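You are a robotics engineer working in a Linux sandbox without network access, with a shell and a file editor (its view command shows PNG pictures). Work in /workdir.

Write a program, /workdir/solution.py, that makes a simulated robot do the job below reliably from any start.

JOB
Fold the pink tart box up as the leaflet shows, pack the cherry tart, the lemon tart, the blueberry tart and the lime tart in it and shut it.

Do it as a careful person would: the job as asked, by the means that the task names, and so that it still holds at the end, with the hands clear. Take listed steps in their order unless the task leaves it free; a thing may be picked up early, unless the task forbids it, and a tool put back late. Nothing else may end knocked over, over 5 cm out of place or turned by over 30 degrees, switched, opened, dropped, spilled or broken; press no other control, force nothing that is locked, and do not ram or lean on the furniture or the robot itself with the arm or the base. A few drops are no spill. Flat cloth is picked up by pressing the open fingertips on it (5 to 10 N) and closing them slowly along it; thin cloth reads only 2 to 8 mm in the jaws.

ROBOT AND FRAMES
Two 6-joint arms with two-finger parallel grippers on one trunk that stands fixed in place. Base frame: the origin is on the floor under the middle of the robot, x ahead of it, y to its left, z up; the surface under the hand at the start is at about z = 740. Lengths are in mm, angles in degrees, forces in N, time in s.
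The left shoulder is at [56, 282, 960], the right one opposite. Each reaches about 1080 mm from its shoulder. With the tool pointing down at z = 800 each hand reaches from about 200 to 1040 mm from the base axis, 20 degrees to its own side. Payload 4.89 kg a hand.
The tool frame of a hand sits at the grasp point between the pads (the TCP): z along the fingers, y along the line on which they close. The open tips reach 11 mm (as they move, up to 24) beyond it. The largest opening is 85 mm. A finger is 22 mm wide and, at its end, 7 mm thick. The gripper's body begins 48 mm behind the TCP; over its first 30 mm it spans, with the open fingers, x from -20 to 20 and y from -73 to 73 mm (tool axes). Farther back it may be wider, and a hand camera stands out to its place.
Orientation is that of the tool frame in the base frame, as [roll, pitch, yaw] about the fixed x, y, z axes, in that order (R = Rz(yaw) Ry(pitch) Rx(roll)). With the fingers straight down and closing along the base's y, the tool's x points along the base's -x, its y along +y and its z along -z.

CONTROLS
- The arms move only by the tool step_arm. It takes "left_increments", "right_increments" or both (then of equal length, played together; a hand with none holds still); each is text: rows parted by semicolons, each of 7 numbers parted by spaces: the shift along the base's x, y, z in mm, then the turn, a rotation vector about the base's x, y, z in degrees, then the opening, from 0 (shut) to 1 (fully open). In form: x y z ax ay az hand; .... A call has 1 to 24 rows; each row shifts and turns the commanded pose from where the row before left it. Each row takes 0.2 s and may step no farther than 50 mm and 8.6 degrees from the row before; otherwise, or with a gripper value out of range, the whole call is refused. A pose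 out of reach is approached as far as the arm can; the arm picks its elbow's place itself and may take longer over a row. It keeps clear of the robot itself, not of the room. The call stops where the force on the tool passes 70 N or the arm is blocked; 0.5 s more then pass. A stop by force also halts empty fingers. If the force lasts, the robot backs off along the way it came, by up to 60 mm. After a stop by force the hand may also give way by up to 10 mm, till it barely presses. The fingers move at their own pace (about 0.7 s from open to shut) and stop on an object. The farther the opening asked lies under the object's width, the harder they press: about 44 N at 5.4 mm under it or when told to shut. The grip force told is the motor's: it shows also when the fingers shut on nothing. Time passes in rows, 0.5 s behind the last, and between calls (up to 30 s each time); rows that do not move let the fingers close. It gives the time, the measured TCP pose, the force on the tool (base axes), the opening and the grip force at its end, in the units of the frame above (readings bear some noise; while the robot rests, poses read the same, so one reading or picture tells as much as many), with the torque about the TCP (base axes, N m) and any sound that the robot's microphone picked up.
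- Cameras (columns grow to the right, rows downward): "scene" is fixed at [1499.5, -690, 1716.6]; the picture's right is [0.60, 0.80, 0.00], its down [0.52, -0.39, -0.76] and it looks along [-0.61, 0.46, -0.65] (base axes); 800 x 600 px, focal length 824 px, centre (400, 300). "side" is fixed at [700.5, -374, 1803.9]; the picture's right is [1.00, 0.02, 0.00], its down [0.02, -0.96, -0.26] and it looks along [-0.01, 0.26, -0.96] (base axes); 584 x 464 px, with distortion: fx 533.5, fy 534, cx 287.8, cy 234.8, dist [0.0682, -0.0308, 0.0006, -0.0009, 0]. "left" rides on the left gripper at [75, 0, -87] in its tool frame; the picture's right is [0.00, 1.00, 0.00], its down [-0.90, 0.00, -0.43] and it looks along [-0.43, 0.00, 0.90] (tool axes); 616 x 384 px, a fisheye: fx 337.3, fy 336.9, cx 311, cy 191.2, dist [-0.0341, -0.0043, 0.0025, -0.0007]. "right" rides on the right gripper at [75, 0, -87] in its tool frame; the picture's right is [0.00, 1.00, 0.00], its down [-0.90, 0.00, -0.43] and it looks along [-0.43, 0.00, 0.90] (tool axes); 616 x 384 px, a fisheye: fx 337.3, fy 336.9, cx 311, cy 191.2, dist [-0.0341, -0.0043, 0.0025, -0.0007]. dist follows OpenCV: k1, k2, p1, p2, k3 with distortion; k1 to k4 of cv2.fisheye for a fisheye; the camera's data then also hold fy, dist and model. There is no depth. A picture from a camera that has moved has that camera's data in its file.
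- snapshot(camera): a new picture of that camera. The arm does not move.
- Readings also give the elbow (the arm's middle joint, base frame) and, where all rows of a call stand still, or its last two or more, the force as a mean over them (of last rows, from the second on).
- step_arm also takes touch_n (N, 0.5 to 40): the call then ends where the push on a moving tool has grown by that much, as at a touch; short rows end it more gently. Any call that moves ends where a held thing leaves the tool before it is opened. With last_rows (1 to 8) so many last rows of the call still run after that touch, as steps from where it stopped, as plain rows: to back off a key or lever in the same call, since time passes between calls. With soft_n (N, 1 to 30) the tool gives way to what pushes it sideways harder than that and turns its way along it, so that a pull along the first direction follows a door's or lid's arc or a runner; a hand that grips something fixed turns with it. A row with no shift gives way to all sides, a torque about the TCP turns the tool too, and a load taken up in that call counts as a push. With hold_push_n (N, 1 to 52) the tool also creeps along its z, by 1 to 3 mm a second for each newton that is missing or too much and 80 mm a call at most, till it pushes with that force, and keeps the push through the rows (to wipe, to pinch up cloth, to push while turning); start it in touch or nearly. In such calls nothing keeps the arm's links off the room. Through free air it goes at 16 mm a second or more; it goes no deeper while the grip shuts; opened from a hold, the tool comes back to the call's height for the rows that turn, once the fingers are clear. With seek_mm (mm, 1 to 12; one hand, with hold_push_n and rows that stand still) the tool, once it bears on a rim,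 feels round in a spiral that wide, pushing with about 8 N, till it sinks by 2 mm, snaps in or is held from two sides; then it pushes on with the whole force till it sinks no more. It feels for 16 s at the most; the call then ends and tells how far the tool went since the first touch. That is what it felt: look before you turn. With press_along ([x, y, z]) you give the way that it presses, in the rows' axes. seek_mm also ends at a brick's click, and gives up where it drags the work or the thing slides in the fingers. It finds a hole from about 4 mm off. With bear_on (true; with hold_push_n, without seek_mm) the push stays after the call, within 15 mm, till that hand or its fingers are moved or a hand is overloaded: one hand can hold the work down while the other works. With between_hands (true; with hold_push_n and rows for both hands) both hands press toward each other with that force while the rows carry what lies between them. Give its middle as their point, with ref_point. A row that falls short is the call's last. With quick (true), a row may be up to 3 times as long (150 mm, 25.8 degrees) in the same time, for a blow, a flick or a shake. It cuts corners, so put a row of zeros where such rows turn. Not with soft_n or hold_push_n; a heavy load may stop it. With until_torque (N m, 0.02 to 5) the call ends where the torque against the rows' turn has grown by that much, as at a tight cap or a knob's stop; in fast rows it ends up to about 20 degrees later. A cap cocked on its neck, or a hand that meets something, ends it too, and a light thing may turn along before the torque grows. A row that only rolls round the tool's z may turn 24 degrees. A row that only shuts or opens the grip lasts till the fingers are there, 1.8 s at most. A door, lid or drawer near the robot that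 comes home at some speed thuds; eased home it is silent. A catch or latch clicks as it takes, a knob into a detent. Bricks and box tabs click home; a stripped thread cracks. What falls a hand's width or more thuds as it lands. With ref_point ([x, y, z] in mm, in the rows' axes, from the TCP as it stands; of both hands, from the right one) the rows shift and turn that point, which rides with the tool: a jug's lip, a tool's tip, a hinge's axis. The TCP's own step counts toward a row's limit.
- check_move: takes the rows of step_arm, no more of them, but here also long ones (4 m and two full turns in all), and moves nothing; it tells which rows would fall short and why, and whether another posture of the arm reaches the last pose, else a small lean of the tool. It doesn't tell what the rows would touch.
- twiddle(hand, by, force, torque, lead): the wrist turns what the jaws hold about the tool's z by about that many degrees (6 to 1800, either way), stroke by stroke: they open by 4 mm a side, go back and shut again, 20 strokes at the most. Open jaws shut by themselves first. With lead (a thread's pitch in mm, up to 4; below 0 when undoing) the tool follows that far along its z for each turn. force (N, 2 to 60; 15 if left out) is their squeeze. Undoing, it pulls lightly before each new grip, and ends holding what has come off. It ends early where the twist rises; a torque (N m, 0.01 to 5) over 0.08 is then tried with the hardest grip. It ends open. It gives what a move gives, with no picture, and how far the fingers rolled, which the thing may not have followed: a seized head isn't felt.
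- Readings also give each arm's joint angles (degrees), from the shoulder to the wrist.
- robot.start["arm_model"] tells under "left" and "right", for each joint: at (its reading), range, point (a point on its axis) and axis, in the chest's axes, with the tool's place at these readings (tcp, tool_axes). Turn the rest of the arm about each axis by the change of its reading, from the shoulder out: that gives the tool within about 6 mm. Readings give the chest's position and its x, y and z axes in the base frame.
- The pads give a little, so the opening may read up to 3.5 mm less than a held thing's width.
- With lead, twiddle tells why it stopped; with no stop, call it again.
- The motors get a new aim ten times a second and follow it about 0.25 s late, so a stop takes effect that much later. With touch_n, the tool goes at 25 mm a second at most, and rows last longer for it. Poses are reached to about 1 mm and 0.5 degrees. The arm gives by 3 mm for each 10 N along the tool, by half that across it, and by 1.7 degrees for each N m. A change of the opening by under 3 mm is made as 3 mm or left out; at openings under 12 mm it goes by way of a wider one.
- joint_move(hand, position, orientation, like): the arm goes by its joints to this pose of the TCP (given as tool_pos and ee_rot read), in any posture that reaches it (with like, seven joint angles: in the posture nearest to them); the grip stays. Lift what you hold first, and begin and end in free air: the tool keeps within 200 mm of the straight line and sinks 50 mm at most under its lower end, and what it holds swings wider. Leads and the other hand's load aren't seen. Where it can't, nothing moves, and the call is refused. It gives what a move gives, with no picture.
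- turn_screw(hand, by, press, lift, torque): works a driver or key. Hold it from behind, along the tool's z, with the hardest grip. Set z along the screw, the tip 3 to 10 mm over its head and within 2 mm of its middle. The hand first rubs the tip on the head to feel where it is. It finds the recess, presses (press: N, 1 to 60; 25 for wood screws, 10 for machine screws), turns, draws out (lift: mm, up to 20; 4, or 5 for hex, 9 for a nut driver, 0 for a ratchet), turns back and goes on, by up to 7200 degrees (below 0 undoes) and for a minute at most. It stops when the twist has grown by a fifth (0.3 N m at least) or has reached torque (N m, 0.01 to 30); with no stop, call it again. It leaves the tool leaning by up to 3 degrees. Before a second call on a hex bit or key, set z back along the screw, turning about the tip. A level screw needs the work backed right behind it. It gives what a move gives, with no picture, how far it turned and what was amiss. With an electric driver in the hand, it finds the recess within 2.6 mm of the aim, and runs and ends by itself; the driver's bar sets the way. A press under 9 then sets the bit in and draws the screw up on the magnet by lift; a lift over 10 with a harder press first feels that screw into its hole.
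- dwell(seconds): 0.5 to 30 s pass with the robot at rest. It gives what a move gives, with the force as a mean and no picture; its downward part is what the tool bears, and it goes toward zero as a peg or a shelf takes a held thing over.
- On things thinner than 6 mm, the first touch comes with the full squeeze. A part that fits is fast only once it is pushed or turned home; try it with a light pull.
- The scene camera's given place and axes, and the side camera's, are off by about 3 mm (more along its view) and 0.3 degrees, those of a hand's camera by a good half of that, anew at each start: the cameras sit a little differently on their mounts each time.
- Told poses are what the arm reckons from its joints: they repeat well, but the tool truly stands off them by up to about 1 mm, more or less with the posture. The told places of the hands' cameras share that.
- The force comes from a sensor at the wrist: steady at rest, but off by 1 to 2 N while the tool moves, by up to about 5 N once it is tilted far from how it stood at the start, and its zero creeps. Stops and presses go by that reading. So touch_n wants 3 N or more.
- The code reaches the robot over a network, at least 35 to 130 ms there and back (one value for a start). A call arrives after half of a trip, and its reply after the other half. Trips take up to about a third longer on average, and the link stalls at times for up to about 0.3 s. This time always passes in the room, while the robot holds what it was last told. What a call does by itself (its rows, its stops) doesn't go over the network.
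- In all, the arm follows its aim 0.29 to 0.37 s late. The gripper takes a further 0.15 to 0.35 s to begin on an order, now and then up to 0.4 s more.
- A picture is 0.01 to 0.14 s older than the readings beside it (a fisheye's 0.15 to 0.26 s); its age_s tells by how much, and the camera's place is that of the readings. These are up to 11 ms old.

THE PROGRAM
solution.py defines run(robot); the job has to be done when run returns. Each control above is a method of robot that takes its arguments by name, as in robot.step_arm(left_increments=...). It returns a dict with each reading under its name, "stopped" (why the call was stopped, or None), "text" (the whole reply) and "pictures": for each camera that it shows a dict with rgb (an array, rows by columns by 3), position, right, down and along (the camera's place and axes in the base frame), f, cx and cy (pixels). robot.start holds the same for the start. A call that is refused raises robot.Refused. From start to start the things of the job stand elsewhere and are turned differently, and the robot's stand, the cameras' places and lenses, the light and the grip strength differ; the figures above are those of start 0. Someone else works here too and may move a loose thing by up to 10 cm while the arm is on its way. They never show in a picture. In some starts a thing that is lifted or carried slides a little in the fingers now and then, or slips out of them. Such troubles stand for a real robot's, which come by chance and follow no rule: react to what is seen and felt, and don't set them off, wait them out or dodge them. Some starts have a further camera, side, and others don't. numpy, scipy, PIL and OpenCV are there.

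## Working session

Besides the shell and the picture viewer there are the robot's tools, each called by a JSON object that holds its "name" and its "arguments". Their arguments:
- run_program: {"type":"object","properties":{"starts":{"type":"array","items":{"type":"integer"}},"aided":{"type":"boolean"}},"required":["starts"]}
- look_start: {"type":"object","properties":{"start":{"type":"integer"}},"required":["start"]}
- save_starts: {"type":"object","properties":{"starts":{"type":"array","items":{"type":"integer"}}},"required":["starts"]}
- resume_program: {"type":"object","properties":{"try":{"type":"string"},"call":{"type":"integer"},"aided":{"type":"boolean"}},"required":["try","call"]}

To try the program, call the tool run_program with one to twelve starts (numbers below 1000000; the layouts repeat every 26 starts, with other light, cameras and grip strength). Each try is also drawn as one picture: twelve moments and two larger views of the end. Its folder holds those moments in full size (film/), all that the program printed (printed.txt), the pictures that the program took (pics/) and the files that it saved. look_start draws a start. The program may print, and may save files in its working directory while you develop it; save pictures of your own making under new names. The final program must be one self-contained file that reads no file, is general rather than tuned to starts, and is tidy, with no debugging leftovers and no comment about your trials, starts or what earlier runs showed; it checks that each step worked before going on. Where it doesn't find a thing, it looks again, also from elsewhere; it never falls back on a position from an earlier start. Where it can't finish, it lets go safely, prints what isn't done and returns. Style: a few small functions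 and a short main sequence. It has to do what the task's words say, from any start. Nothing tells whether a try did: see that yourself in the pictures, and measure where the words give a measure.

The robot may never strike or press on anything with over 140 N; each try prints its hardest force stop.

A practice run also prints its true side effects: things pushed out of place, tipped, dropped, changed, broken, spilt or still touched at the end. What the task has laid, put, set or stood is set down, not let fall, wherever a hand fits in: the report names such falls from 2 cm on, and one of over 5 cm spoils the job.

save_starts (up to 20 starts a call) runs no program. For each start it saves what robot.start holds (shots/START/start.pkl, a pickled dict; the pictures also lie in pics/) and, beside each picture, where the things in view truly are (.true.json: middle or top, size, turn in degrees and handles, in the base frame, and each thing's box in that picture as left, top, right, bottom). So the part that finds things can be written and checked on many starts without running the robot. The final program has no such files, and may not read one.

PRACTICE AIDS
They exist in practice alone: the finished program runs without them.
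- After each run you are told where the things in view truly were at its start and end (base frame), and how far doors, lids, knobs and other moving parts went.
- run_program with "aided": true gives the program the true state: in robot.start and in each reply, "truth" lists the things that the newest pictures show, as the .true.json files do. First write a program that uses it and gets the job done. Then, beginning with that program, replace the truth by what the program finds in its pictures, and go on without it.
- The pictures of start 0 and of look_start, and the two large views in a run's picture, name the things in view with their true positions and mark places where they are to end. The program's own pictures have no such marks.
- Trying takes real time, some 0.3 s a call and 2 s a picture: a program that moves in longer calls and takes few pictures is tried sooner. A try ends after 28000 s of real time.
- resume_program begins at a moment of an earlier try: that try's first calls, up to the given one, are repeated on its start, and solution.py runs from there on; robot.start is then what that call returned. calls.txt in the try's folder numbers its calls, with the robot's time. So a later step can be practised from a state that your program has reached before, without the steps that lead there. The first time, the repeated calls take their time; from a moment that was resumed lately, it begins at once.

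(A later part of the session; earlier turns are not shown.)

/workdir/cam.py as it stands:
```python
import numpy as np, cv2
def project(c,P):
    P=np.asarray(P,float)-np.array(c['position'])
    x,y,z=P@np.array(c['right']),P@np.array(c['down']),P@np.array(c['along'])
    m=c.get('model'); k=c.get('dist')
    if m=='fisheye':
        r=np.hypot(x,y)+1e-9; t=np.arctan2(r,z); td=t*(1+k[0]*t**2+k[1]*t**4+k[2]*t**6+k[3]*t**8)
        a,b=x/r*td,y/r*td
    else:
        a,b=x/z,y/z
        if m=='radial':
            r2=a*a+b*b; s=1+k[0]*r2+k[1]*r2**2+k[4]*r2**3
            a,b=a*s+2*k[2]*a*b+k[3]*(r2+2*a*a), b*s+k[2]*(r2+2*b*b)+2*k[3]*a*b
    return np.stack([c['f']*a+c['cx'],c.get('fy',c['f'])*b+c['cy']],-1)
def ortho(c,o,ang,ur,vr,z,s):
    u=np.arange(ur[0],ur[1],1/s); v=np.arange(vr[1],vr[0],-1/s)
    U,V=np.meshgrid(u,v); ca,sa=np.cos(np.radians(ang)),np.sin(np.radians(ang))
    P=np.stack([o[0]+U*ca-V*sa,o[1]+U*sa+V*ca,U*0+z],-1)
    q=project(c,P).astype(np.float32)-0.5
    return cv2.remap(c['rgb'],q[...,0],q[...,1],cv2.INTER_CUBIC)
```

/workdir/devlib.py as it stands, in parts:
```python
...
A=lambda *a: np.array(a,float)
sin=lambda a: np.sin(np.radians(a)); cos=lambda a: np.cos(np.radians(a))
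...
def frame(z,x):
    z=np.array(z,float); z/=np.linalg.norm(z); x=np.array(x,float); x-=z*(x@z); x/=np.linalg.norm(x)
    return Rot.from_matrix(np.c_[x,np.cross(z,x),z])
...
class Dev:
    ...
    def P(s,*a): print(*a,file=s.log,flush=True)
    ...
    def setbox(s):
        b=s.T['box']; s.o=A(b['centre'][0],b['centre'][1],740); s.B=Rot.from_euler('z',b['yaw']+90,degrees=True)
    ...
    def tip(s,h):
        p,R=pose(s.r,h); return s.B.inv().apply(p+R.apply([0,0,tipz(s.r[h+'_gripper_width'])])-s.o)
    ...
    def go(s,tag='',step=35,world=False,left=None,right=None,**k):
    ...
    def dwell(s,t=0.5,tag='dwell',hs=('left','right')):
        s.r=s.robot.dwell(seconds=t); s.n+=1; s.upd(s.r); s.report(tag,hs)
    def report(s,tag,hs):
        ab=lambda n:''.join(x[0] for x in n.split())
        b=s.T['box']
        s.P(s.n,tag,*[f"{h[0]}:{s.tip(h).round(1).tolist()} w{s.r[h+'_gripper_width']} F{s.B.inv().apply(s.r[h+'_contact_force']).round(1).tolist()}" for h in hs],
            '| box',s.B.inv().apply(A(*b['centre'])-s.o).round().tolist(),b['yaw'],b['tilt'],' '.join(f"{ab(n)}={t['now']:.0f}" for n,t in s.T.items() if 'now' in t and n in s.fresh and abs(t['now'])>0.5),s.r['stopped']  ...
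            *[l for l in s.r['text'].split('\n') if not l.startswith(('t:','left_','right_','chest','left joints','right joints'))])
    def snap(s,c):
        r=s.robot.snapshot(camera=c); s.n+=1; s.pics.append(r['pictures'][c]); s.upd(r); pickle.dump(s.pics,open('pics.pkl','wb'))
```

{"name": "run_program", "arguments": {"starts": [0], "aided": true}}

```text
start 0: the program ran to its end; ended at 58 s after 31 calls; force stops 0; side effects: tart box is still touched; picture: runs/004_start0/film.png
truly, at the start (base frame, mm): pink tart box middle [637.0, 1.0, 741.0], turned -105.0 degrees; cherry tart middle [314.0, -185.0, 750.0], turned 106.0 degrees; pink tart box inside top [639.0, 0.0, 743.0], turned -105.0 degrees; lemon tart middle [431.0, -176.0, 750.0], turned -176.0 degrees; blueberry tart middle [1084.0, 146.0, 750.0], turned -41.0 degrees; lime tart middle [950.0, 133.0, 750.0], turned 46.0 degrees; box leaflet middle [665.0, 276.0, 873.0], turned -2.0 degrees; pink tart box left front ear middle [556.0, 133.0, 741.0], turned to -0.0 degrees (shut 90.0, open 0.0); pink tart box left side middle [665.0, 104.0, 741.0], turned to -0.0 degrees (shut 90.0, open 0.0); pink tart box right front ear middle [501.0, -74.0, 741.0], turned to -0.0 degrees (shut 90.0, open 0.0); pink tart box right side middle [609.0, -103.0, 741.0], turned to -0.0 degrees (shut 90.0, open 0.0); pink tart box inner wall middle [473.0, 45.0, 741.0], turned to -0.0 degrees (shut 90.0, open 0.0); pink tart box wall top middle [501.0, 37.0, 741.0], turned to -0.0 degrees (shut 90.0, open 0.0); pink tart box front wall middle [529.0, 30.0, 741.0], turned to -0.0 degrees (shut 90.0, open 0.0); pink tart box right back ear middle [717.0, -131.0, 741.0], turned to 0.0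 degrees (shut 90.0, open 0.0); pink tart box left back ear middle [773.0, 75.0, 741.0], turned to 0.0 degrees (shut 90.0, open 0.0)
truly, at the end (base frame, mm): pink tart box middle [637.0, 1.0, 742.0], turned -105.0 degrees; cherry tart middle [314.0, -185.0, 750.0], turned 106.0 degrees; pink tart box inside top [639.0, 1.0, 743.0], turned -105.0 degrees; lemon tart middle [431.0, -176.0, 750.0], turned -176.0 degrees; blueberry tart middle [1084.0, 146.0, 750.0], turned -41.0 degrees; lime tart middle [950.0, 133.0, 750.0], turned 46.0 degrees; pink tart box left side middle [665.0, 105.0, 742.0], turned to 0.2 degrees (shut 90.0, open 0.0); pink tart box right side middle [609.0, -102.0, 742.0], turned to -0.1 degrees (shut 90.0, open 0.0); pink tart box left front ear middle [556.0, 134.0, 742.0], turned to 0.0 degrees (shut 90.0, open 0.0); pink tart box left back ear middle [773.0, 76.0, 742.0], turned to 0.0 degrees (shut 90.0, open 0.0); pink tart box front wall middle [529.0, 31.0, 742.0], turned to 0.0 degrees (shut 90.0, open 0.0); pink tart box back wall middle [745.0, -28.0, 742.0], turned to 0.0 degrees (shut 90.0, open 0.0); pink tart box right front ear middle [501.0, -73.0, 742.0], turned to 0.0 degrees (shut 90.0, open 0.0); pink tart box right back ear middle [717.0, -131.0, 742.0], turned to 0.0 degrees (shut 90.0, open 0.0); pink tart box wall top middle [501.0, 38.0, 742.0], turned to -0.0 degrees (shut 90.0, open 0.0); pink tart box inner wall middle [473.0, 46.0, 742.0], turned to -0.0 degrees (shut 90.0, open 0.0)
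truly, parts that move: pink tart box left front ear turns from 90 (shut) to 0 (open) degrees: -0 at the start, -0 to -0 on the way, 0 at the end; pink tart box left side turns from 90 (shut) to 0 (open) degrees: -0 at the start, -0 to 0.2 on the way, 0.2 at the end; pink tart box right front ear turns from 90 (shut) to 0 (open) degrees: -0 at the start, -0 to -0 on the way, 0 at the end; pink tart box right side turns from 90 (shut) to 0 (open) degrees: -0 at the start, -0.1 to -0 on the way, -0.1 at the end; pink tart box inner wall turns from 90 (shut) to 0 (open) degrees: -0 at the start, -0 to -0 on the way, -0 at the end; pink tart box wall top turns from 90 (shut) to 0 (open) degrees: -0 at the start, -0 to -0 on the way, -0 at the end; pink tart box front wall turns from 90 (shut) to 0 (open) degrees: -0 at the start, -0 to -0 on the way, 0 at the end; pink tart box right back ear turns from 90 (shut) to 0 (open) degrees: 0 at the start, 0 to 0 on the way, 0 at the end
```

```bash
cd /workdir; cat $(ls -d runs/* | tail -1)/log.txt
```

```text
1 above l:[0.2, 60.2, 15.6] w0.0 F[0.2, -0.0, 0.4] r:[-0.2, -155.2, 15.3] w0.0 F[-0.2, 0.0, 0.3] | box [0.0, 0.0, 1.0] -105.0 0  
2 dwell l:[0.2, 60.3, 15.9] w0.0 F[0.0, -0.1, 0.2] r:[-0.2, -155.2, 15.2] w0.0 F[0.3, 0.4, 0.4] | box [0.0, 0.0, 1.0] -105.0 0  
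3 touchL l:[0.8, 60.0, 4.1] w0.0 F[0.3, -0.1, 1.3] | box [0.0, 0.0, 1.0] -105.0 0  stopped in row 16 (left hand): the force on the tool changed by as much as was asked; the commanded pose now lies on the row's line, as far along as the tool got stopped in row 16 (left hand): the force on the tool changed by as much as was asked; the commanded pose now lies on the row's line, as far along as the tool got
4 dwell l:[0.8, 60.0, 4.1] w0.0 F[0.5, -0.3, 1.4] r:[-0.2, -155.2, 15.3] w0.0 F[0.0, 0.6, -0.2] | box [0.0, 0.0, 1.0] -105.0 0  
5 press l:[0.9, 60.0, 3.6] w0.0 F[-1.1, 0.6, 6.4] | box [0.0, 0.0, 1.0] -105.0 0  
6 dwell l:[0.9, 60.0, 3.6] w0.0 F[-1.1, 0.4, 6.5] r:[-0.3, -155.2, 15.3] w0.0 F[-0.0, 0.1, 0.1] | box [0.0, 0.0, 1.0] -105.0 0  
7 touchR r:[-0.5, -155.5, -0.1] w0.0 F[-0.2, 0.4, 0.5] | box [0.0, 0.0, 1.0] -105.0 0  stopped in row 19 (right hand): the force on the tool changed by as much as was asked; the commanded pose now lies on the row's line, as far along as the tool got stopped in row 19 (right hand): the force on the tool changed by as much as was asked; the commanded pose now lies on the row's line, as far along as the tool got
8 dwell l:[0.8, 59.9, 4.1] w0.0 F[0.1, -0.2, 1.7] r:[-0.4, -155.5, -0.1] w0.0 F[-0.3, 0.0, 0.6] | box [0.0, 0.0, 1.0] -105.0 0  
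9 up r:[-0.2, -154.7, -0.2] w0.0 F[-0.5, 0.1, 0.3] | box [0.0, 0.0, 1.0] -105.0 0  
10 dwell l:[0.8, 59.9, 4.1] w0.0 F[0.1, 0.2, 1.6] r:[-0.2, -154.7, -0.2] w0.0 F[0.0, -0.1, 0.3] | box [0.0, 0.0, 1.0] -105.0 0  
11 in r:[-0.2, -147.8, 0.5] w0.0 F[-0.0, -0.2, 0.2] | box [0.0, 0.0, 1.0] -105.0 0  
12 in r:[0.1, -145.8, 0.6] w0.0 F[-0.2, -0.7, -0.1] | box [0.0, 0.0, 1.0] -105.0 0  
13 in r:[-0.2, -144.7, 0.8] w0.0 F[0.5, -0.4, 0.0] | box [0.0, 0.0, 1.0] -105.0 0  
14 in r:[0.2, -143.6, 0.9] w0.0 F[0.2, -0.7, 0.2] | box [0.0, 0.0, 1.0] -105.0 0  
15 in r:[0.1, -143.6, 0.8] w0.0 F[-0.3, -0.6, -0.1] | box [0.0, 0.0, 1.0] -105.0 0  
16 in r:[0.6, -143.1, 1.0] w0.0 F[0.1, -2.3, 0.2] | box [0.0, 0.0, 2.0] -105.0 0  
17 arc5 r:[-0.4, -142.6, 4.3] w0.0 F[0.1, -0.2, -0.4] | box [0.0, 0.0, 2.0] -105.0 0  
18 arc10 r:[-0.2, -141.7, 9.0] w0.0 F[-0.2, -0.1, -0.1] | box [0.0, 0.0, 2.0] -105.0 0  
19 arc20 r:[0.6, -139.9, 16.6] w0.0 F[0.1, 0.1, -0.6] | box [0.0, 0.0, 2.0] -105.0 0  
20 arc30 r:[-0.3, -135.6, 23.9] w0.0 F[0.3, 0.4, -0.4] | box [0.0, 0.0, 2.0] -105.0 0  
21 arc45 r:[0.2, -127.7, 34.5] w0.0 F[-0.1, -0.3, -0.4] | box [0.0, 0.0, 2.0] -105.0 0  
22 arc60 r:[0.3, -117.2, 42.1] w0.0 F[-0.4, 0.1, -0.6] | box [0.0, 0.0, 2.0] -105.0 0  
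25 arc75 r:[-0.4, -105.3, 39.0] w0.0 F[0.1, -0.6, -0.2] | box [0.0, 0.0, 2.0] -105.0 0  
26 arc90 r:[-0.8, -92.2, 39.0] w0.0 F[-0.1, -0.4, 0.2] | box [0.0, 0.0, 2.0] -105.0 0  
27 dwell l:[0.7, 60.0, 4.1] w0.0 F[-0.6, 0.3, 1.5] r:[-0.8, -92.2, 39.0] w0.0 F[-0.2, 0.1, 0.2] | box [0.0, 0.0, 2.0] -105.0 0  
28 back r:[-1.1, -160.3, 39.4] w0.0 F[-0.5, 0.4, -0.2] | box [0.0, 0.0, 2.0] -105.0 0  
29 dwell l:[0.7, 60.0, 4.1] w0.0 F[-0.3, 0.4, 1.7] r:[-1.3, -160.1, 39.2] w0.0 F[-0.2, 0.3, -0.1] | box [0.0, 0.0, 2.0] -105.0 0  
30 dwell l:[0.7, 60.0, 4.1] w0.0 F[0.0, 0.2, 1.8] r:[-1.3, -160.1, 39.2] w0.0 F[-0.3, 0.3, 0.2] | box [0.0, 0.0, 2.0] -105.0 0  
```

```bash
cd /workdir; sed -i "s/s.r\['stopped'\] or '',/'',/; s/\*\[l for l in s.r/*[l[:90] for l in s.r/" devlib.py; cat > exp.py <<'E'
def run(robot):
    d=Dev(robot)
    RL=frame([0.2,-0.1,-1],[0,1,0]); RR=frame([0,0,-1],[0,-1,0])
    d.go('above',left=[([0,60,280],RL,0),([0,60,8],RL,0)],right=[([0,-155,250],RR,0),([0,-155,6],RR,0)])
    d.go('press',left=[([0,60,8],RL,0)]*8,hold_push_n=25,bear_on=True); d.dwell()
    d.go('touchR',right=[([0,-155,-5],RR,0)],step=1,touch_n=4); d.dwell()
    z=d.tip('right')[2]
    for v in (-146,-144,-143,-142):
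        d.go('in',right=[([0,v,z+0.6],RR,0)])
    for a in (3,6,10,20,30,45,60):
        d.go('arc%d'%a,right=[([0,-81.3-11-49.7*cos(a),z+0.6+46*sin(a)],RR,0)],step=3)
    d.snap('scene'); d.snap('right')
    for a in (75,90):
        d.go('arc%d'%a,right=[([0,-81.3-11-50.7*cos(a),40],RR,0)],step=3)
    d.dwell(1)
    d.go('back',right=[([0,-160,40],RR,0)],step=5); d.dwell(2); d.dwell(10)
    d.snap('scene')
E
cat devlib.py exp.py > solution.py; cat > L <<'E'
#!/bin/bash
D=$(ls -d /workdir/runs/* | tail -1); echo $D; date; tail -n ${1:-200} $D/log.txt
E
chmod +x L
```

```text
(no output)
```

{"name": "run_program", "arguments": {"starts": [0], "aided": true}}

```text
start 0: the program ran to its end; ended at 48 s after 25 calls; force stops 0; side effects: tart box is still touched; picture: runs/005_start0/film.png
truly, at the start (base frame, mm): pink tart box middle [637.0, 1.0, 741.0], turned -105.0 degrees; cherry tart middle [314.0, -185.0, 750.0], turned 106.0 degrees; pink tart box inside top [639.0, 0.0, 743.0], turned -105.0 degrees; lemon tart middle [431.0, -176.0, 750.0], turned -176.0 degrees; blueberry tart middle [1084.0, 146.0, 750.0], turned -41.0 degrees; lime tart middle [950.0, 133.0, 750.0], turned 46.0 degrees; box leaflet middle [665.0, 276.0, 873.0], turned -2.0 degrees; pink tart box left front ear middle [556.0, 133.0, 741.0], turned to -0.0 degrees (shut 90.0, open 0.0); pink tart box left side middle [665.0, 104.0, 741.0], turned to -0.0 degrees (shut 90.0, open 0.0); pink tart box right front ear middle [501.0, -74.0, 741.0], turned to -0.0 degrees (shut 90.0, open 0.0); pink tart box right side middle [609.0, -103.0, 741.0], turned to -0.0 degrees (shut 90.0, open 0.0); pink tart box inner wall middle [473.0, 45.0, 741.0], turned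 to -0.0 degrees (shut 90.0, open 0.0); pink tart box wall top middle [501.0, 37.0, 741.0], turned to -0.0 degrees (shut 90.0, open 0.0); pink tart box front wall middle [529.0, 30.0, 741.0], turned to -0.0 degrees (shut 90.0, open 0.0); pink tart box right back ear middle [717.0, -131.0, 741.0], turned to 0.0 degrees (shut 90.0, open 0.0); pink tart box left back ear middle [773.0, 75.0, 741.0], turned to 0.0 degrees (shut 90.0, open 0.0)
truly, at the end (base frame, mm): pink tart box middle [641.0, -2.0, 741.0], turned -105.0 degrees; cherry tart middle [314.0, -185.0, 750.0], turned 106.0 degrees; pink tart box inside top [642.0, -2.0, 743.0], turned -105.0 degrees; lemon tart middle [431.0, -176.0, 750.0], turned -176.0 degrees; blueberry tart middle [1084.0, 146.0, 750.0], turned -41.0 degrees; lime tart middle [950.0, 133.0, 750.0], turned 46.0 degrees; pink tart box left side middle [669.0, 102.0, 742.0], turned to 0.0 degrees (shut 90.0, open 0.0); pink tart box right side middle [613.0, -105.0, 742.0], turned to 0.9 degrees (shut 90.0, open 0.0); pink tart box left front ear middle [560.0, 131.0, 742.0], turned to 0.0 degrees (shut 90.0, open 0.0); pink tart box left back ear middle [777.0, 72.0, 742.0], turned to 0.0 degrees (shut 90.0, open 0.0); pink tart box front wall middle [532.0, 28.0, 742.0], turned to 0.0 degrees (shut 90.0, open 0.0); pink tart box back wall middle [749.0, -31.0, 741.0], turned to 0.0 degrees (shut 90.0, open 0.0); pink tart box right front ear middle [504.0, -75.0, 742.0], turned to -0.0 degrees (shut 90.0, open 0.0); pink tart box right back ear middle [721.0, -134.0, 742.0], turned to 0.0 degrees (shut 90.0, open 0.0); pink tart box wall top middle [505.0, 35.0, 742.0], turned to -0.0 degrees (shut 90.0, open 0.0); pink tart box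 inner wall middle [477.0, 43.0, 742.0], turned to -0.0 degrees (shut 90.0, open 0.0)
truly, parts that move: pink tart box left front ear turns from 90 (shut) to 0 (open) degrees: -0 at the start, -0 to -0 on the way, 0 at the end; pink tart box left side turns from 90 (shut) to 0 (open) degrees: -0 at the start, -0 to -0 on the way, 0 at the end; pink tart box right front ear turns from 90 (shut) to 0 (open) degrees: -0 at the start, -0 to -0 on the way, -0 at the end; pink tart box right side turns from 90 (shut) to 0 (open) degrees: -0 at the start, -0 to 4.1 on the way, 0.9 at the end; pink tart box inner wall turns from 90 (shut) to 0 (open) degrees: -0 at the start, -0 to -0 on the way, -0 at the end; pink tart box wall top turns from 90 (shut) to 0 (open) degrees: -0 at the start, -0 to -0 on the way, -0 at the end; pink tart box front wall turns from 90 (shut) to 0 (open) degrees: -0 at the start, -0 to -0 on the way, 0 at the end; pink tart box right back ear turns from 90 (shut) to 0 (open) degrees: 0 at the start, 0 to 0 on the way, 0 at the end
```

```bash
cd /workdir; ./L
```

```text
/workdir/runs/005_start0
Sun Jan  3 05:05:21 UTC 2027
1 above l:[0.2, 59.8, 8.0] w0.0 F[0.0, -0.1, 0.6] r:[-0.5, -154.7, 5.9] w0.0 F[-0.0, 0.1, 0.2] | box [0.0, 0.0, 1.0] -105.0 0  
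2 press l:[3.4, 59.1, 3.0] w0.0 F[-8.5, 3.2, 23.1] | box [2.0, -0.0, 1.0] -105.0 0  
3 dwell l:[3.5, 59.1, 3.0] w0.0 F[-8.1, 2.9, 22.9] r:[-0.8, -154.7, 6.2] w0.0 F[-0.1, -0.0, 0.5] | box [2.0, -1.0, 1.0] -105.0 0  
4 touchR r:[-0.8, -155.0, -0.3] w0.0 F[-0.2, -0.3, 0.3] | box [3.0, -1.0, 1.0] -105.0 0   stopped in row 10 (right hand): the force on the tool changed by as much as was asked; the
5 dwell l:[3.9, 58.9, 3.0] w0.0 F[-6.9, 2.5, 22.6] r:[-0.7, -154.9, -0.1] w0.0 F[-0.0, 0.1, 0.0] | box [3.0, -1.0, 1.0] -105.0 0  
6 in r:[-0.5, -146.0, 1.0] w0.0 F[-0.1, -0.4, 0.3] | box [3.0, -1.0, 1.0] -105.0 0  
7 in r:[0.1, -144.5, 0.6] w0.0 F[0.1, -1.2, 0.6] | box [3.0, -1.0, 1.0] -105.0 0  
8 in r:[0.1, -144.5, 0.7] w0.0 F[-0.1, -3.1, 0.0] | box [3.0, -1.0, 1.0] -105.0 0  
9 in r:[0.3, -144.5, 0.8] w0.0 F[-1.3, -5.6, 0.3] | box [3.0, -1.0, 1.0] -105.0 0  
10 arc3 r:[0.3, -144.5, 2.5] w0.0 F[1.5, -6.2, -0.7] | box [3.0, -1.0, 1.0] -105.0 0 rs=2 
11 arc6 r:[0.3, -143.9, 4.1] w0.0 F[1.1, -6.0, -1.3] | box [3.0, -1.0, 2.0] -105.0 0 rs=4 
12 arc10 r:[0.2, -141.6, 8.6] w0.0 F[0.2, -0.6, -0.5] | box [3.0, -1.0, 1.0] -105.0 0 rs=1 
13 arc20 r:[0.2, -139.3, 16.1] w0.0 F[0.1, 0.2, -0.1] | box [3.0, -1.0, 1.0] -105.0 0 rs=1 
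14 arc30 r:[-0.1, -135.5, 23.4] w0.0 F[0.2, -0.4, -0.8] | box [3.0, -1.0, 1.0] -105.0 0 rs=1 
15 arc45 r:[-0.2, -127.9, 33.2] w0.0 F[0.1, 0.0, -0.4] | box [3.0, -1.0, 1.0] -105.0 0 rs=1 
16 arc60 r:[0.1, -117.5, 40.4] w0.0 F[-0.1, -0.2, -0.2] | box [3.0, -1.0, 1.0] -105.0 0 rs=1 
19 arc75 r:[-0.2, -105.8, 40.4] w0.0 F[-0.1, 0.3, -0.2] | box [3.0, -1.0, 1.0] -105.0 0 rs=1 
20 arc90 r:[0.0, -93.1, 39.8] w0.0 F[-0.2, -0.3, -0.3] | box [3.0, -1.0, 1.0] -105.0 0 rs=1 
21 dwell l:[4.9, 58.3, 3.2] w0.0 F[-5.9, 1.9, 24.4] r:[-0.1, -93.1, 39.8] w0.0 F[0.1, -0.1, -0.1] | box [3.0, -1.0, 1.0] -105.0 0 rs=1 
22 back r:[0.1, -161.7, 40.1] w0.0 F[0.4, 0.5, 0.1] | box [4.0, -1.0, 1.0] -105.0 0 rs=1 
23 dwell l:[5.2, 58.2, 3.2] w0.0 F[-5.1, 1.8, 23.8] r:[-0.0, -161.7, 40.0] w0.0 F[0.4, 0.8, -0.5] | box [4.0, -1.0, 1.0] -105.0 0 rs=1 
24 dwell l:[5.4, 58.1, 3.2] w0.0 F[-4.3, 0.9, 23.7] r:[-0.0, -161.7, 40.0] w0.0 F[-0.4, 0.4, 0.0] | box [5.0, -2.0, 1.0] -105.0 0 rs=1 
```

```bash
cd /workdir; cat >> devlib.py <<'E'
def pad(pt,R,w,toward):
    """tip-centre waypoint that puts the inner tip edge of the finger lying toward `toward` at pt"""
    y=R.apply([0,1,0]); y=y*np.sign(y@np.array(toward,float))
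    return (np.array(pt,float)-y*w/2,R,w)
E
cat > exp.py <<'E'
def run(robot):
    d=Dev(robot)
    RL=frame([0,0,-1],[0,1,0]); RR=lambda a: frame([0,sin(a),-cos(a)],[-1,0,0])
    p=lambda v,z,a,w=85:pad([0,v,z],RR(a),w,[0,-1,-1])
    d.go('above',left=[([0,60,280],RL,0),([0,60,8],RL,0)],right=[p(-140,250,8),p(-140,6,8)])
    d.go('press',left=[([0,60,8],RL,0)]*8,hold_push_n=40,bear_on=True); d.dwell()
    d.go('touchR',right=[p(-140,-5,8)],step=1,touch_n=4); d.dwell()
    z=d.tip('right')[2]-42.5*sin(8); d.P('z',z)
    for v in (-136,-134,-133,-131,-129):
        d.go('in',right=[p(v,z+0.4,8)])
    for a in (2,4,6,8,10,15,20,30,45,60):
        d.go('arc%d'%a,right=[p(-81.3-47.7*cos(a),z+0.4+47.7*sin(a),8+a*0.7)]*4,step=3)
    d.snap('scene'); d.snap('right')
    d.go('back',right=[p(-135,15,50)],step=5); d.dwell(2)
    for a in (75,90,110):
        d.go('arc%d'%a,right=[p(-81.3-40*cos(b),1.5+40*sin(b),50) for b in (30,60,a,a,a,a)],step=5)
        d.go('back',right=[p(-135,15,50)],step=5); d.dwell(2)
    d.dwell(10)
    d.snap('scene')
E
cat devlib.py exp.py > solution.py
```

```text
(no output)
```

{"name": "run_program", "arguments": {"starts": [0], "aided": true}}

```text
start 0: the program ran to its end; ended at 84 s after 35 calls; force stops 0; side effects: tart box is still touched; picture: runs/006_start0/film.png
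truly, at the start (base frame, mm): pink tart box middle [637.0, 1.0, 741.0], turned -105.0 degrees; cherry tart middle [314.0, -185.0, 750.0], turned 106.0 degrees; pink tart box inside top [639.0, 0.0, 743.0], turned -105.0 degrees; lemon tart middle [431.0, -176.0, 750.0], turned -176.0 degrees; blueberry tart middle [1084.0, 146.0, 750.0], turned -41.0 degrees; lime tart middle [950.0, 133.0, 750.0], turned 46.0 degrees; box leaflet middle [665.0, 276.0, 873.0], turned -2.0 degrees; pink tart box left front ear middle [556.0, 133.0, 741.0], turned to -0.0 degrees (shut 90.0, open 0.0); pink tart box left side middle [665.0, 104.0, 741.0], turned to -0.0 degrees (shut 90.0, open 0.0); pink tart box right front ear middle [501.0, -74.0, 741.0], turned to -0.0 degrees (shut 90.0, open 0.0); pink tart box right side middle [609.0, -103.0, 741.0], turned to -0.0 degrees (shut 90.0, open 0.0); pink tart box inner wall middle [473.0, 45.0, 741.0], turned to -0.0 degrees (shut 90.0, open 0.0); pink tart box wall top middle [501.0, 37.0, 741.0], turned to -0.0 degrees (shut 90.0, open 0.0); pink tart box front wall middle [529.0, 30.0, 741.0], turned to -0.0 degrees (shut 90.0, open 0.0); pink tart box right back ear middle [717.0, -131.0, 741.0], turned to 0.0 degrees (shut 90.0, open 0.0); pink tart box left back ear middle [773.0, 75.0, 741.0], turned to 0.0 degrees (shut 90.0, open 0.0)
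truly, at the end (base frame, mm): pink tart box middle [640.0, 0.0, 741.0], turned -105.0 degrees; cherry tart middle [314.0, -185.0, 750.0], turned 106.0 degrees; pink tart box inside top [641.0, -1.0, 743.0], turned -105.0 degrees; lemon tart middle [431.0, -176.0, 750.0], turned -176.0 degrees; blueberry tart middle [1084.0, 146.0, 750.0], turned -41.0 degrees; lime tart middle [950.0, 133.0, 750.0], turned 46.0 degrees; pink tart box right side middle [612.0, -104.0, 742.0], turned to 0.1 degrees (shut 90.0, open 0.0); pink tart box left side middle [668.0, 103.0, 741.0], turned to 0.0 degrees (shut 90.0, open 0.0); pink tart box right front ear middle [503.0, -74.0, 742.0], turned to -0.0 degrees (shut 90.0, open 0.0); pink tart box left front ear middle [559.0, 132.0, 742.0], turned to -0.0 degrees (shut 90.0, open 0.0); pink tart box left back ear middle [775.0, 74.0, 742.0], turned to 0.0 degrees (shut 90.0, open 0.0); pink tart box right back ear middle [720.0, -133.0, 742.0], turned to 0.0 degrees (shut 90.0, open 0.0); pink tart box front wall middle [531.0, 29.0, 742.0], turned to 0.0 degrees (shut 90.0, open 0.0); pink tart box back wall middle [748.0, -29.0, 741.0], turned to 0.0 degrees (shut 90.0, open 0.0); pink tart box wall top middle [503.0, 37.0, 742.0], turned to -0.0 degrees (shut 90.0, open 0.0); pink tart box inner wall middle [476.0, 44.0, 742.0], turned to -0.0 degrees (shut 90.0, open 0.0)
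truly, parts that move: pink tart box left front ear turns from 90 (shut) to 0 (open) degrees: -0 at the start, -0 to -0 on the way, -0 at the end; pink tart box left side turns from 90 (shut) to 0 (open) degrees: -0 at the start, -0 to -0 on the way, 0 at the end; pink tart box right front ear turns from 90 (shut) to 0 (open) degrees: -0 at the start, -0 to -0 on the way, -0 at the end; pink tart box right side turns from 90 (shut) to 0 (open) degrees: -0 at the start, -0 to 7.3 on the way, 0.1 at the end; pink tart box inner wall turns from 90 (shut) to 0 (open) degrees: -0 at the start, -0 to -0 on the way, -0 at the end; pink tart box wall top turns from 90 (shut) to 0 (open) degrees: -0 at the start, -0 to -0 on the way, -0 at the end; pink tart box front wall turns from 90 (shut) to 0 (open) degrees: -0 at the start, -0 to -0 on the way, 0 at the end; pink tart box right back ear turns from 90 (shut) to 0 (open) degrees: 0 at the start, 0 to 0 on the way, 0 at the end
```

```bash
cd /workdir; ./L
```

```text
/workdir/runs/006_start0
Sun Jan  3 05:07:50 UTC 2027
1 above l:[-0.0, 60.5, 8.4] w0.0 F[0.0, 0.2, 0.6] r:[-0.4, -98.2, 12.0] w85.2 F[0.5, 0.7, -0.1] | box [0.0, 0.0, 1.0] -105.0 0  
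2 press l:[0.0, 60.5, 2.0] w0.0 F[-11.9, 2.5, 38.8] | box [0.0, 0.0, 1.0] -105.0 0  
3 dwell l:[0.1, 60.5, 2.0] w0.0 F[-11.6, 2.4, 38.5] r:[-0.9, -98.5, 12.6] w85.2 F[0.5, 0.7, 0.0] | box [0.0, 0.0, 1.0] -105.0 0  
4 touchR r:[-1.0, -98.1, 6.3] w85.2 F[-0.3, 0.8, 1.2] | box [0.0, 0.0, 1.0] -105.0 0   stopped in row 8 (right hand): the force on the tool changed by as much as was asked; the 
5 dwell l:[0.4, 60.4, 2.0] w0.0 F[-10.7, 2.4, 38.1] r:[-0.8, -98.5, 6.3] w85.2 F[-0.4, 0.9, 1.2] | box [0.0, 0.0, 1.0] -105.0 0  
z 0.39246432576783885
6 in r:[0.7, -93.8, 6.7] w85.2 F[-0.1, 0.5, 0.2] | box [0.0, 0.0, 1.0] -105.0 0  
7 in r:[0.8, -91.6, 6.5] w85.2 F[0.4, -0.7, 0.4] | box [1.0, -1.0, 1.0] -105.0 0  
8 in r:[0.7, -91.0, 6.5] w85.2 F[0.5, -0.9, 0.7] | box [1.0, -1.0, 1.0] -105.0 0  
9 in r:[0.6, -89.9, 6.4] w85.2 F[0.2, -2.6, 1.1] | box [1.0, -1.0, 1.0] -105.0 0  
10 in r:[0.8, -89.6, 6.4] w85.6 F[-0.9, -8.1, 1.6] | box [1.0, -1.0, 1.0] -105.0 0  
11 arc2 r:[1.1, -89.9, 8.2] w85.6 F[0.6, -7.2, -0.9] | box [1.0, -1.0, 1.0] -105.0 0 rs=1 
12 arc4 r:[1.0, -89.6, 11.1] w85.2 F[0.7, -4.8, -1.9] | box [1.0, -1.0, 1.0] -105.0 0 rs=3 
13 arc6 r:[1.1, -89.6, 13.6] w85.6 F[-0.5, -7.1, -1.5] | box [1.0, -1.0, 1.0] -105.0 0 rs=4 
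14 arc8 r:[0.5, -89.5, 16.3] w85.2 F[2.6, -5.6, -2.4] | box [1.0, 0.0, 1.0] -105.0 0 rs=6 
15 arc10 r:[0.6, -89.7, 18.9] w85.2 F[0.9, -4.8, -3.1] | box [1.0, 0.0, 1.0] -105.0 0 rs=7 
16 arc15 r:[0.6, -87.6, 25.7] w85.2 F[0.9, 0.9, -0.9] | box [1.0, -1.0, 1.0] -105.0 0  
17 arc20 r:[1.6, -87.0, 32.2] w85.2 F[0.9, 1.0, -1.4] | box [1.0, -1.0, 1.0] -105.0 0  
18 arc30 r:[0.7, -86.3, 44.7] w85.2 F[1.7, 1.3, -2.3] | box [1.0, -1.0, 1.0] -105.0 0  
19 arc45 r:[0.9, -83.1, 60.7] w85.2 F[2.3, 1.7, -2.3] | box [1.0, -1.0, 1.0] -105.0 0  
20 arc60 r:[1.1, -78.2, 74.0] w85.2 F[2.5, 1.9, -3.4] | box [2.0, -0.0, 1.0] -105.0 0  
23 back r:[1.0, -108.2, 47.1] w85.2 F[1.8, 2.3, -2.6] | box [2.0, -0.0, 1.0] -105.0 0  
24 dwell l:[1.9, 60.3, 1.9] w0.0 F[-6.7, 1.3, 39.4] r:[1.0, -108.0, 47.3] w85.2 F[1.9, 2.7, -2.2] | box [2.0, -0.0, 1.0] -105.0 0  
25 arc75 r:[0.9, -65.2, 71.7] w85.2 F[2.7, 1.5, -3.2] | box [2.0, -0.0, 1.0] -105.0 0  
26 back r:[1.6, -108.5, 46.0] w85.2 F[1.9, 2.1, -2.2] | box [2.0, -0.0, 1.0] -105.0 0  
27 dwell l:[2.3, 60.1, 2.2] w0.0 F[-5.9, 1.1, 38.7] r:[1.6, -108.3, 46.1] w85.2 F[2.0, 2.1, -2.5] | box [2.0, -0.0, 1.0] -105.0 0  
28 arc90 r:[1.4, -54.4, 72.9] w85.2 F[1.9, 1.7, -2.5] | box [2.0, -0.0, 1.0] -105.0 0  
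29 back r:[1.3, -108.2, 46.4] w85.2 F[2.4, 3.0, -2.5] | box [2.0, -0.0, 1.0] -105.0 0  
30 dwell l:[2.5, 60.0, 2.2] w0.0 F[-5.1, 0.6, 38.8] r:[1.3, -108.0, 46.5] w85.2 F[2.1, 2.5, -2.1] | box [2.0, -0.0, 1.0] -105.0 0  
31 arc110 r:[0.9, -40.9, 70.1] w85.2 F[1.9, 1.4, -3.0] | box [2.0, -0.0, 1.0] -105.0 0  
32 back r:[0.4, -108.1, 46.2] w85.2 F[2.1, 2.6, -2.9] | box [2.0, -0.0, 1.0] -105.0 0  
33 dwell l:[2.8, 60.0, 2.2] w0.0 F[-4.5, 0.5, 38.7] r:[0.4, -107.9, 46.3] w85.2 F[2.3, 2.4, -3.0] | box [2.0, -0.0, 1.0] -105.0 0  
34 dwell l:[3.0, 60.1, 2.1] w0.0 F[-3.9, 0.5, 38.4] r:[0.4, -107.9, 46.3] w85.2 F[1.9, 2.7, -2.6] | box [3.0, -0.0, 1.0] -105.0 0  
```

```bash
cd /workdir; python3 -c "
from cam import *
import pickle
from PIL import Image
ims=[]
for s in (13,0):
  d=pickle.load(open(f'shots/{s}/start.pkl','rb'))['pictures']
  row=[]
  for c in ('side','scene'):
    im=ortho(d[c],(0,0),0,(150,1350),(-400,500),740,0.75).copy()
    for x in range(200,1350,100):
        cv2.putText(im,str(x),(int((x-150)*.75)-12,12),0,0.4,(0,255,255))
        for y in range(-300,500,100): cv2.circle(im,(int((x-150)*.75),int((500-y)*.75)),1,(0,0,255))
    for y in range(-300,500,100): cv2.putText(im,str(y),(0,int((500-y)*.75)+4),0,0.4,(0,255,255))
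    row.append(im)
  ims.append(np.hstack(row))
Image.fromarray(np.vstack(ims)).save('pics/a.png')
"
```

```text
(no output)
```

View /workdir/pics/a.png

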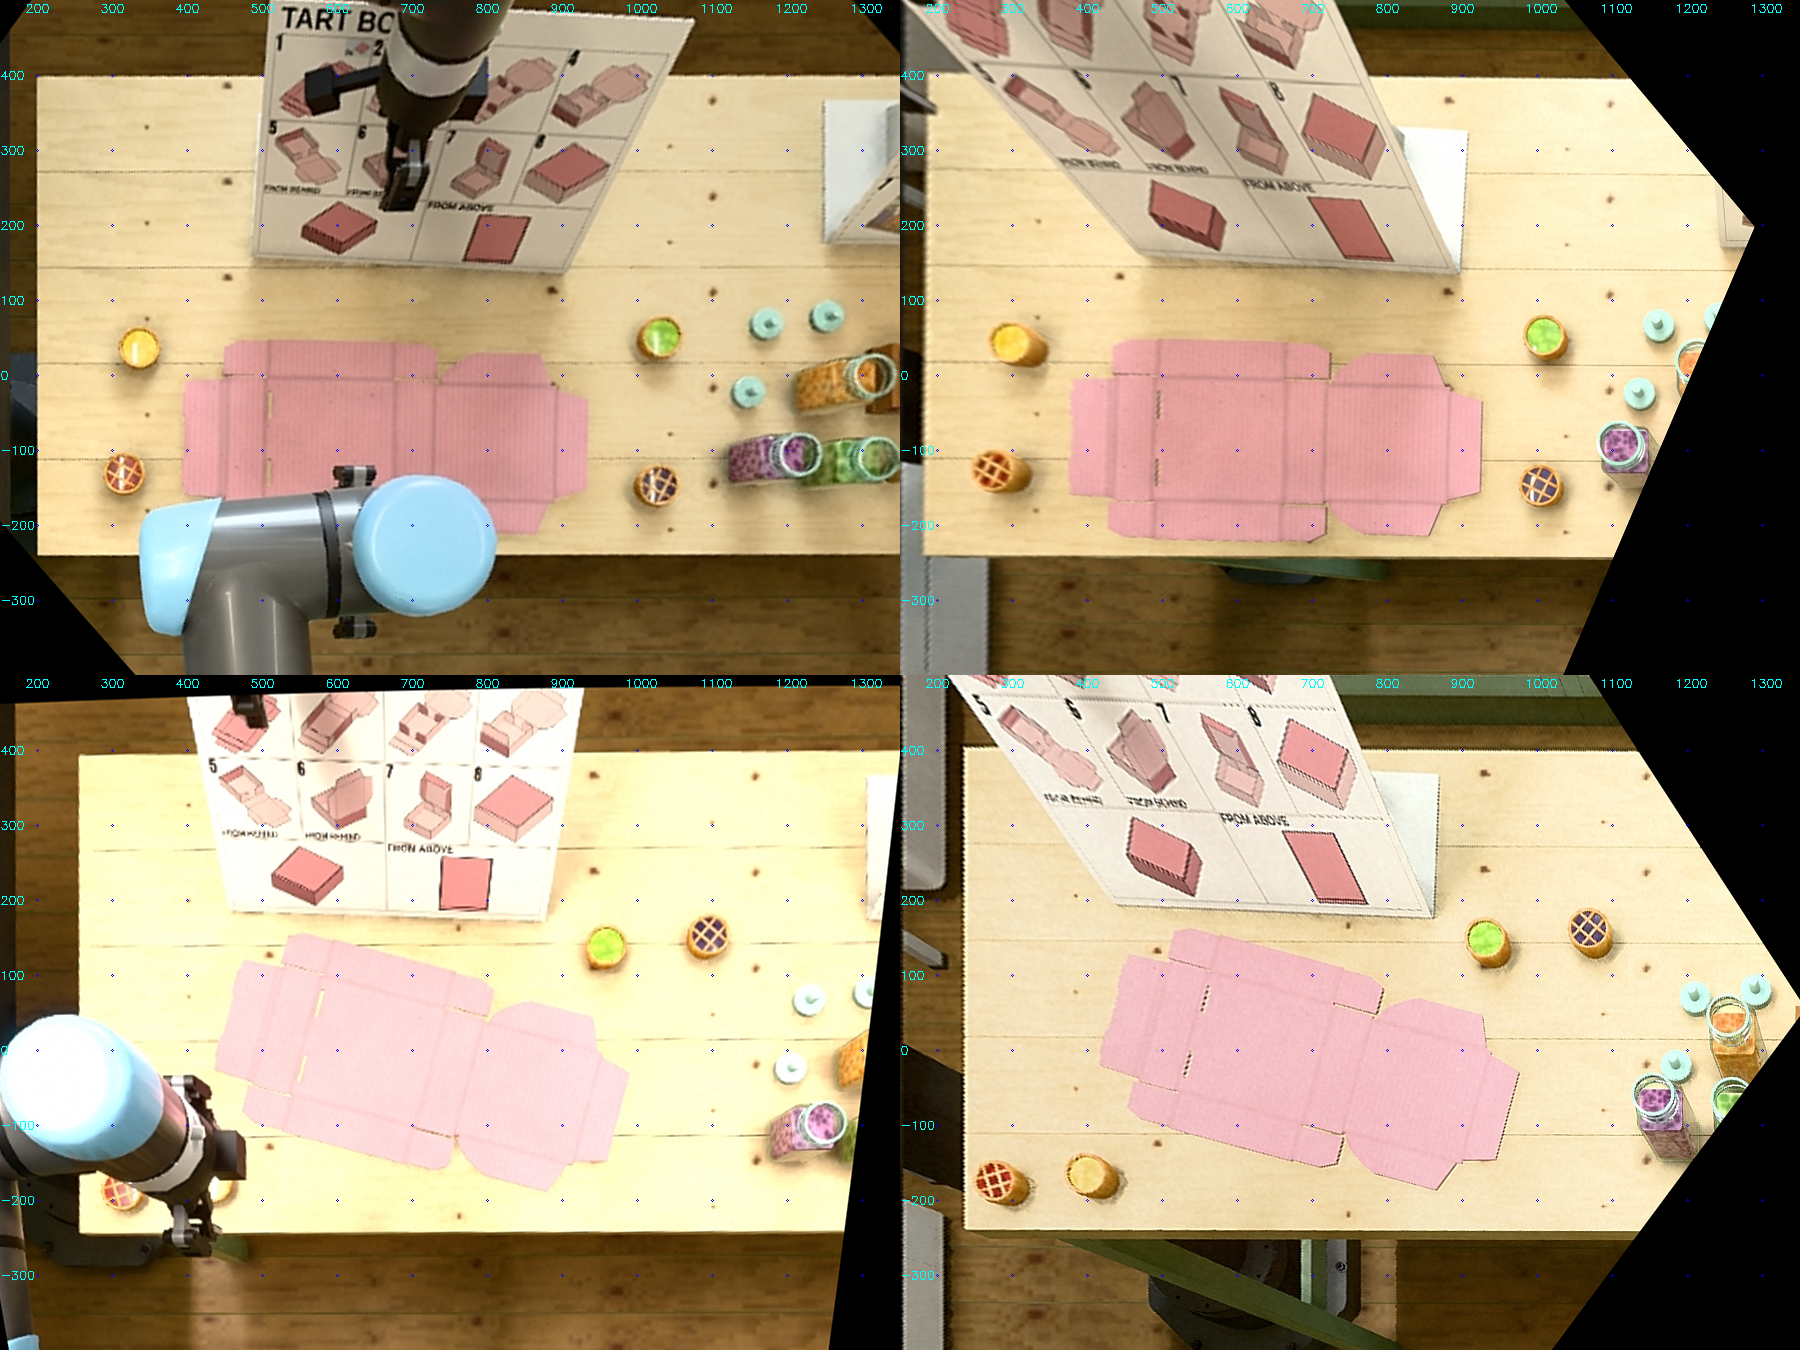

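```bash
cd /workdir; cat > exp.py <<'E'
def run(robot):
    d=Dev(robot)
    RL=frame([0,0,-1],[0,1,0]); RR=lambda a: frame([0,sin(a),-cos(a)],[-1,0,0])
    def p(a,r=38,t=50):
        R=RR(t); up=A(0,cos(t),sin(t))
        return (A(0,-81.3-r*cos(a)-1.5*sin(a),1.5+r*sin(a)-1.5*cos(a))-7*up,R,0)
    d.go('above',left=[([0,10,250],RL,85),([0,10,8],RL,85)],right=[([0,-250,250],RR(50),0)])
    d.go('press',left=[([0,10,8],RL,85)]*6,hold_push_n=15,bear_on=True)
    d.go('drag',left=[([0,-55,8],RL,85)],step=6,hold_push_n=15,bear_on=True); d.dwell()
    d.setbox()
    d.go('under',right=[([0,-170,-35],RR(50),0),p(-45)])
    d.snap('scene')
    d.dwell(1,hs=['right'])
    cur=-45
    def to(a):
        nonlocal cur
        n=int(abs(a-cur)/8)+1
        d.go('arc%d'%a,right=[p(b) for b in np.linspace(cur,a,n+1)[1:]]+[p(a)]*5); cur=a
    for a in (-22,-18,-14,-10,-5,0,-30,0,10,20,30,-25,30,45,60,-10,60,75,90,80,70,60,0,90,105,120,0,135,150,20,170,20):
        to(a)
    d.dwell(10,hs=['right']); d.dwell(30,hs=['right'])
    d.snap('scene')
E
cat devlib.py exp.py > solution.py
```

```text
(no output)
```

{"name": "run_program", "arguments": {"starts": [13], "aided": true}}

```text
start 13: the program ran to its end; ended at 149 s after 42 calls; force stops 0; side effects: tart box is still touched; picture: runs/007_start13/film.png
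truly, at the start (base frame, mm): pink tart box middle [590.0, -87.0, 741.0], turned -91.0 degrees; cherry tart middle [318.0, -133.0, 750.0], turned -30.0 degrees; pink tart box inside top [592.0, -87.0, 743.0], turned -91.0 degrees; lemon tart middle [339.0, 32.0, 750.0], turned -57.0 degrees; blueberry tart middle [1019.0, -149.0, 750.0], turned -27.0 degrees; lime tart middle [1024.0, 45.0, 750.0], turned -154.0 degrees; box leaflet middle [700.0, 241.0, 873.0], turned -3.0 degrees; pink tart box left side middle [592.0, 20.0, 741.0], turned to -0.0 degrees (shut 90.0, open 0.0); pink tart box left back ear middle [704.0, 18.0, 741.0], turned to 0.0 degrees (shut 90.0, open 0.0); pink tart box left front ear middle [480.0, 22.0, 741.0], turned to -0.0 degrees (shut 90.0, open 0.0); pink tart box right side middle [588.0, -194.0, 741.0], turned to -0.0 degrees (shut 90.0, open 0.0); pink tart box right front ear middle [476.0, -192.0, 741.0], turned to -0.0 degrees (shut 90.0, open 0.0); pink tart box right back ear middle [700.0, -196.0, 741.0], turned to 0.0 degrees (shut 90.0, open 0.0); pink tart box front wall middle [478.0, -85.0, 741.0], turned to -0.0 degrees (shut 90.0, open 0.0); pink tart box left lid wing middle [815.0, 5.0, 741.0], turned to 0.0 degrees (shut 90.0, open 0.0); pink tart box back wall middle [702.0, -89.0, 741.0], turned to -0.0 degrees (shut 90.0, open 0.0)
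truly, at the end (base frame, mm): pink tart box middle [591.0, -150.0, 741.0], turned -90.0 degrees; cherry tart middle [318.0, -133.0, 750.0], turned -30.0 degrees; pink tart box inside top [593.0, -150.0, 743.0], turned -90.0 degrees; lemon tart middle [339.0, 32.0, 750.0], turned -57.0 degrees; blueberry tart middle [1019.0, -149.0, 750.0], turned -27.0 degrees; lime tart middle [1024.0, 45.0, 750.0], turned -154.0 degrees; pink tart box right side middle [591.0, -232.0, 767.0], turned to 88.4 degrees (shut 90.0, open 0.0); pink tart box left side middle [591.0, -43.0, 742.0], turned to 0.0 degrees (shut 90.0, open 0.0); pink tart box front wall middle [479.0, -150.0, 742.0], turned to 0.0 degrees (shut 90.0, open 0.0); pink tart box right front ear middle [485.0, -250.0, 767.0], turned to -37.9 degrees (shut 90.0, open 0.0); pink tart box back wall middle [703.0, -149.0, 741.0], turned to 0.0 degrees (shut 90.0, open 0.0); pink tart box right back ear middle [697.0, -249.0, 766.0], turned to -37.9 degrees (shut 90.0, open 0.0); pink tart box wall top middle [450.0, -150.0, 742.0], turned to -0.0 degrees (shut 90.0, open 0.0); pink tart box left front ear middle [478.0, -43.0, 742.0], turned to 0.0 degrees (shut 90.0, open 0.0); pink tart box left back ear middle [702.0, -42.0, 742.0], turned to 0.0 degrees (shut 90.0, open 0.0); pink tart box inner wall middle [421.0, -151.0, 742.0], turned to -0.0 degrees (shut 90.0, open 0.0)
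truly, parts that move: pink tart box left side turns from 90 (shut) to 0 (open) degrees: -0 at the start, -0 to -0 on the way, 0 at the end; pink tart box left back ear turns from 90 (shut) to 0 (open) degrees: 0 at the start, 0 to 0 on the way, 0 at the end; pink tart box left front ear turns from 90 (shut) to 0 (open) degrees: -0 at the start, -0 to -0 on the way, 0 at the end; pink tart box right side turns from 90 (shut) to 0 (open) degrees: -0 at the start, -0 to 160.9 on the way, 88.4 at the end; pink tart box right front ear turns from 90 (shut) to 0 (open) degrees: -0 at the start, -77.6 to -0 on the way, -37.9 at the end; pink tart box right back ear turns from 90 (shut) to 0 (open) degrees: 0 at the start, -77.6 to 0 on the way, -37.9 at the end; pink tart box front wall turns from 90 (shut) to 0 (open) degrees: -0 at the start, -0 to -0 on the way, 0 at the end; pink tart box left lid wing turns from 90 (shut) to 0 (open) degrees: 0 at the start, 0 to 0 on the way, 0 at the end
```

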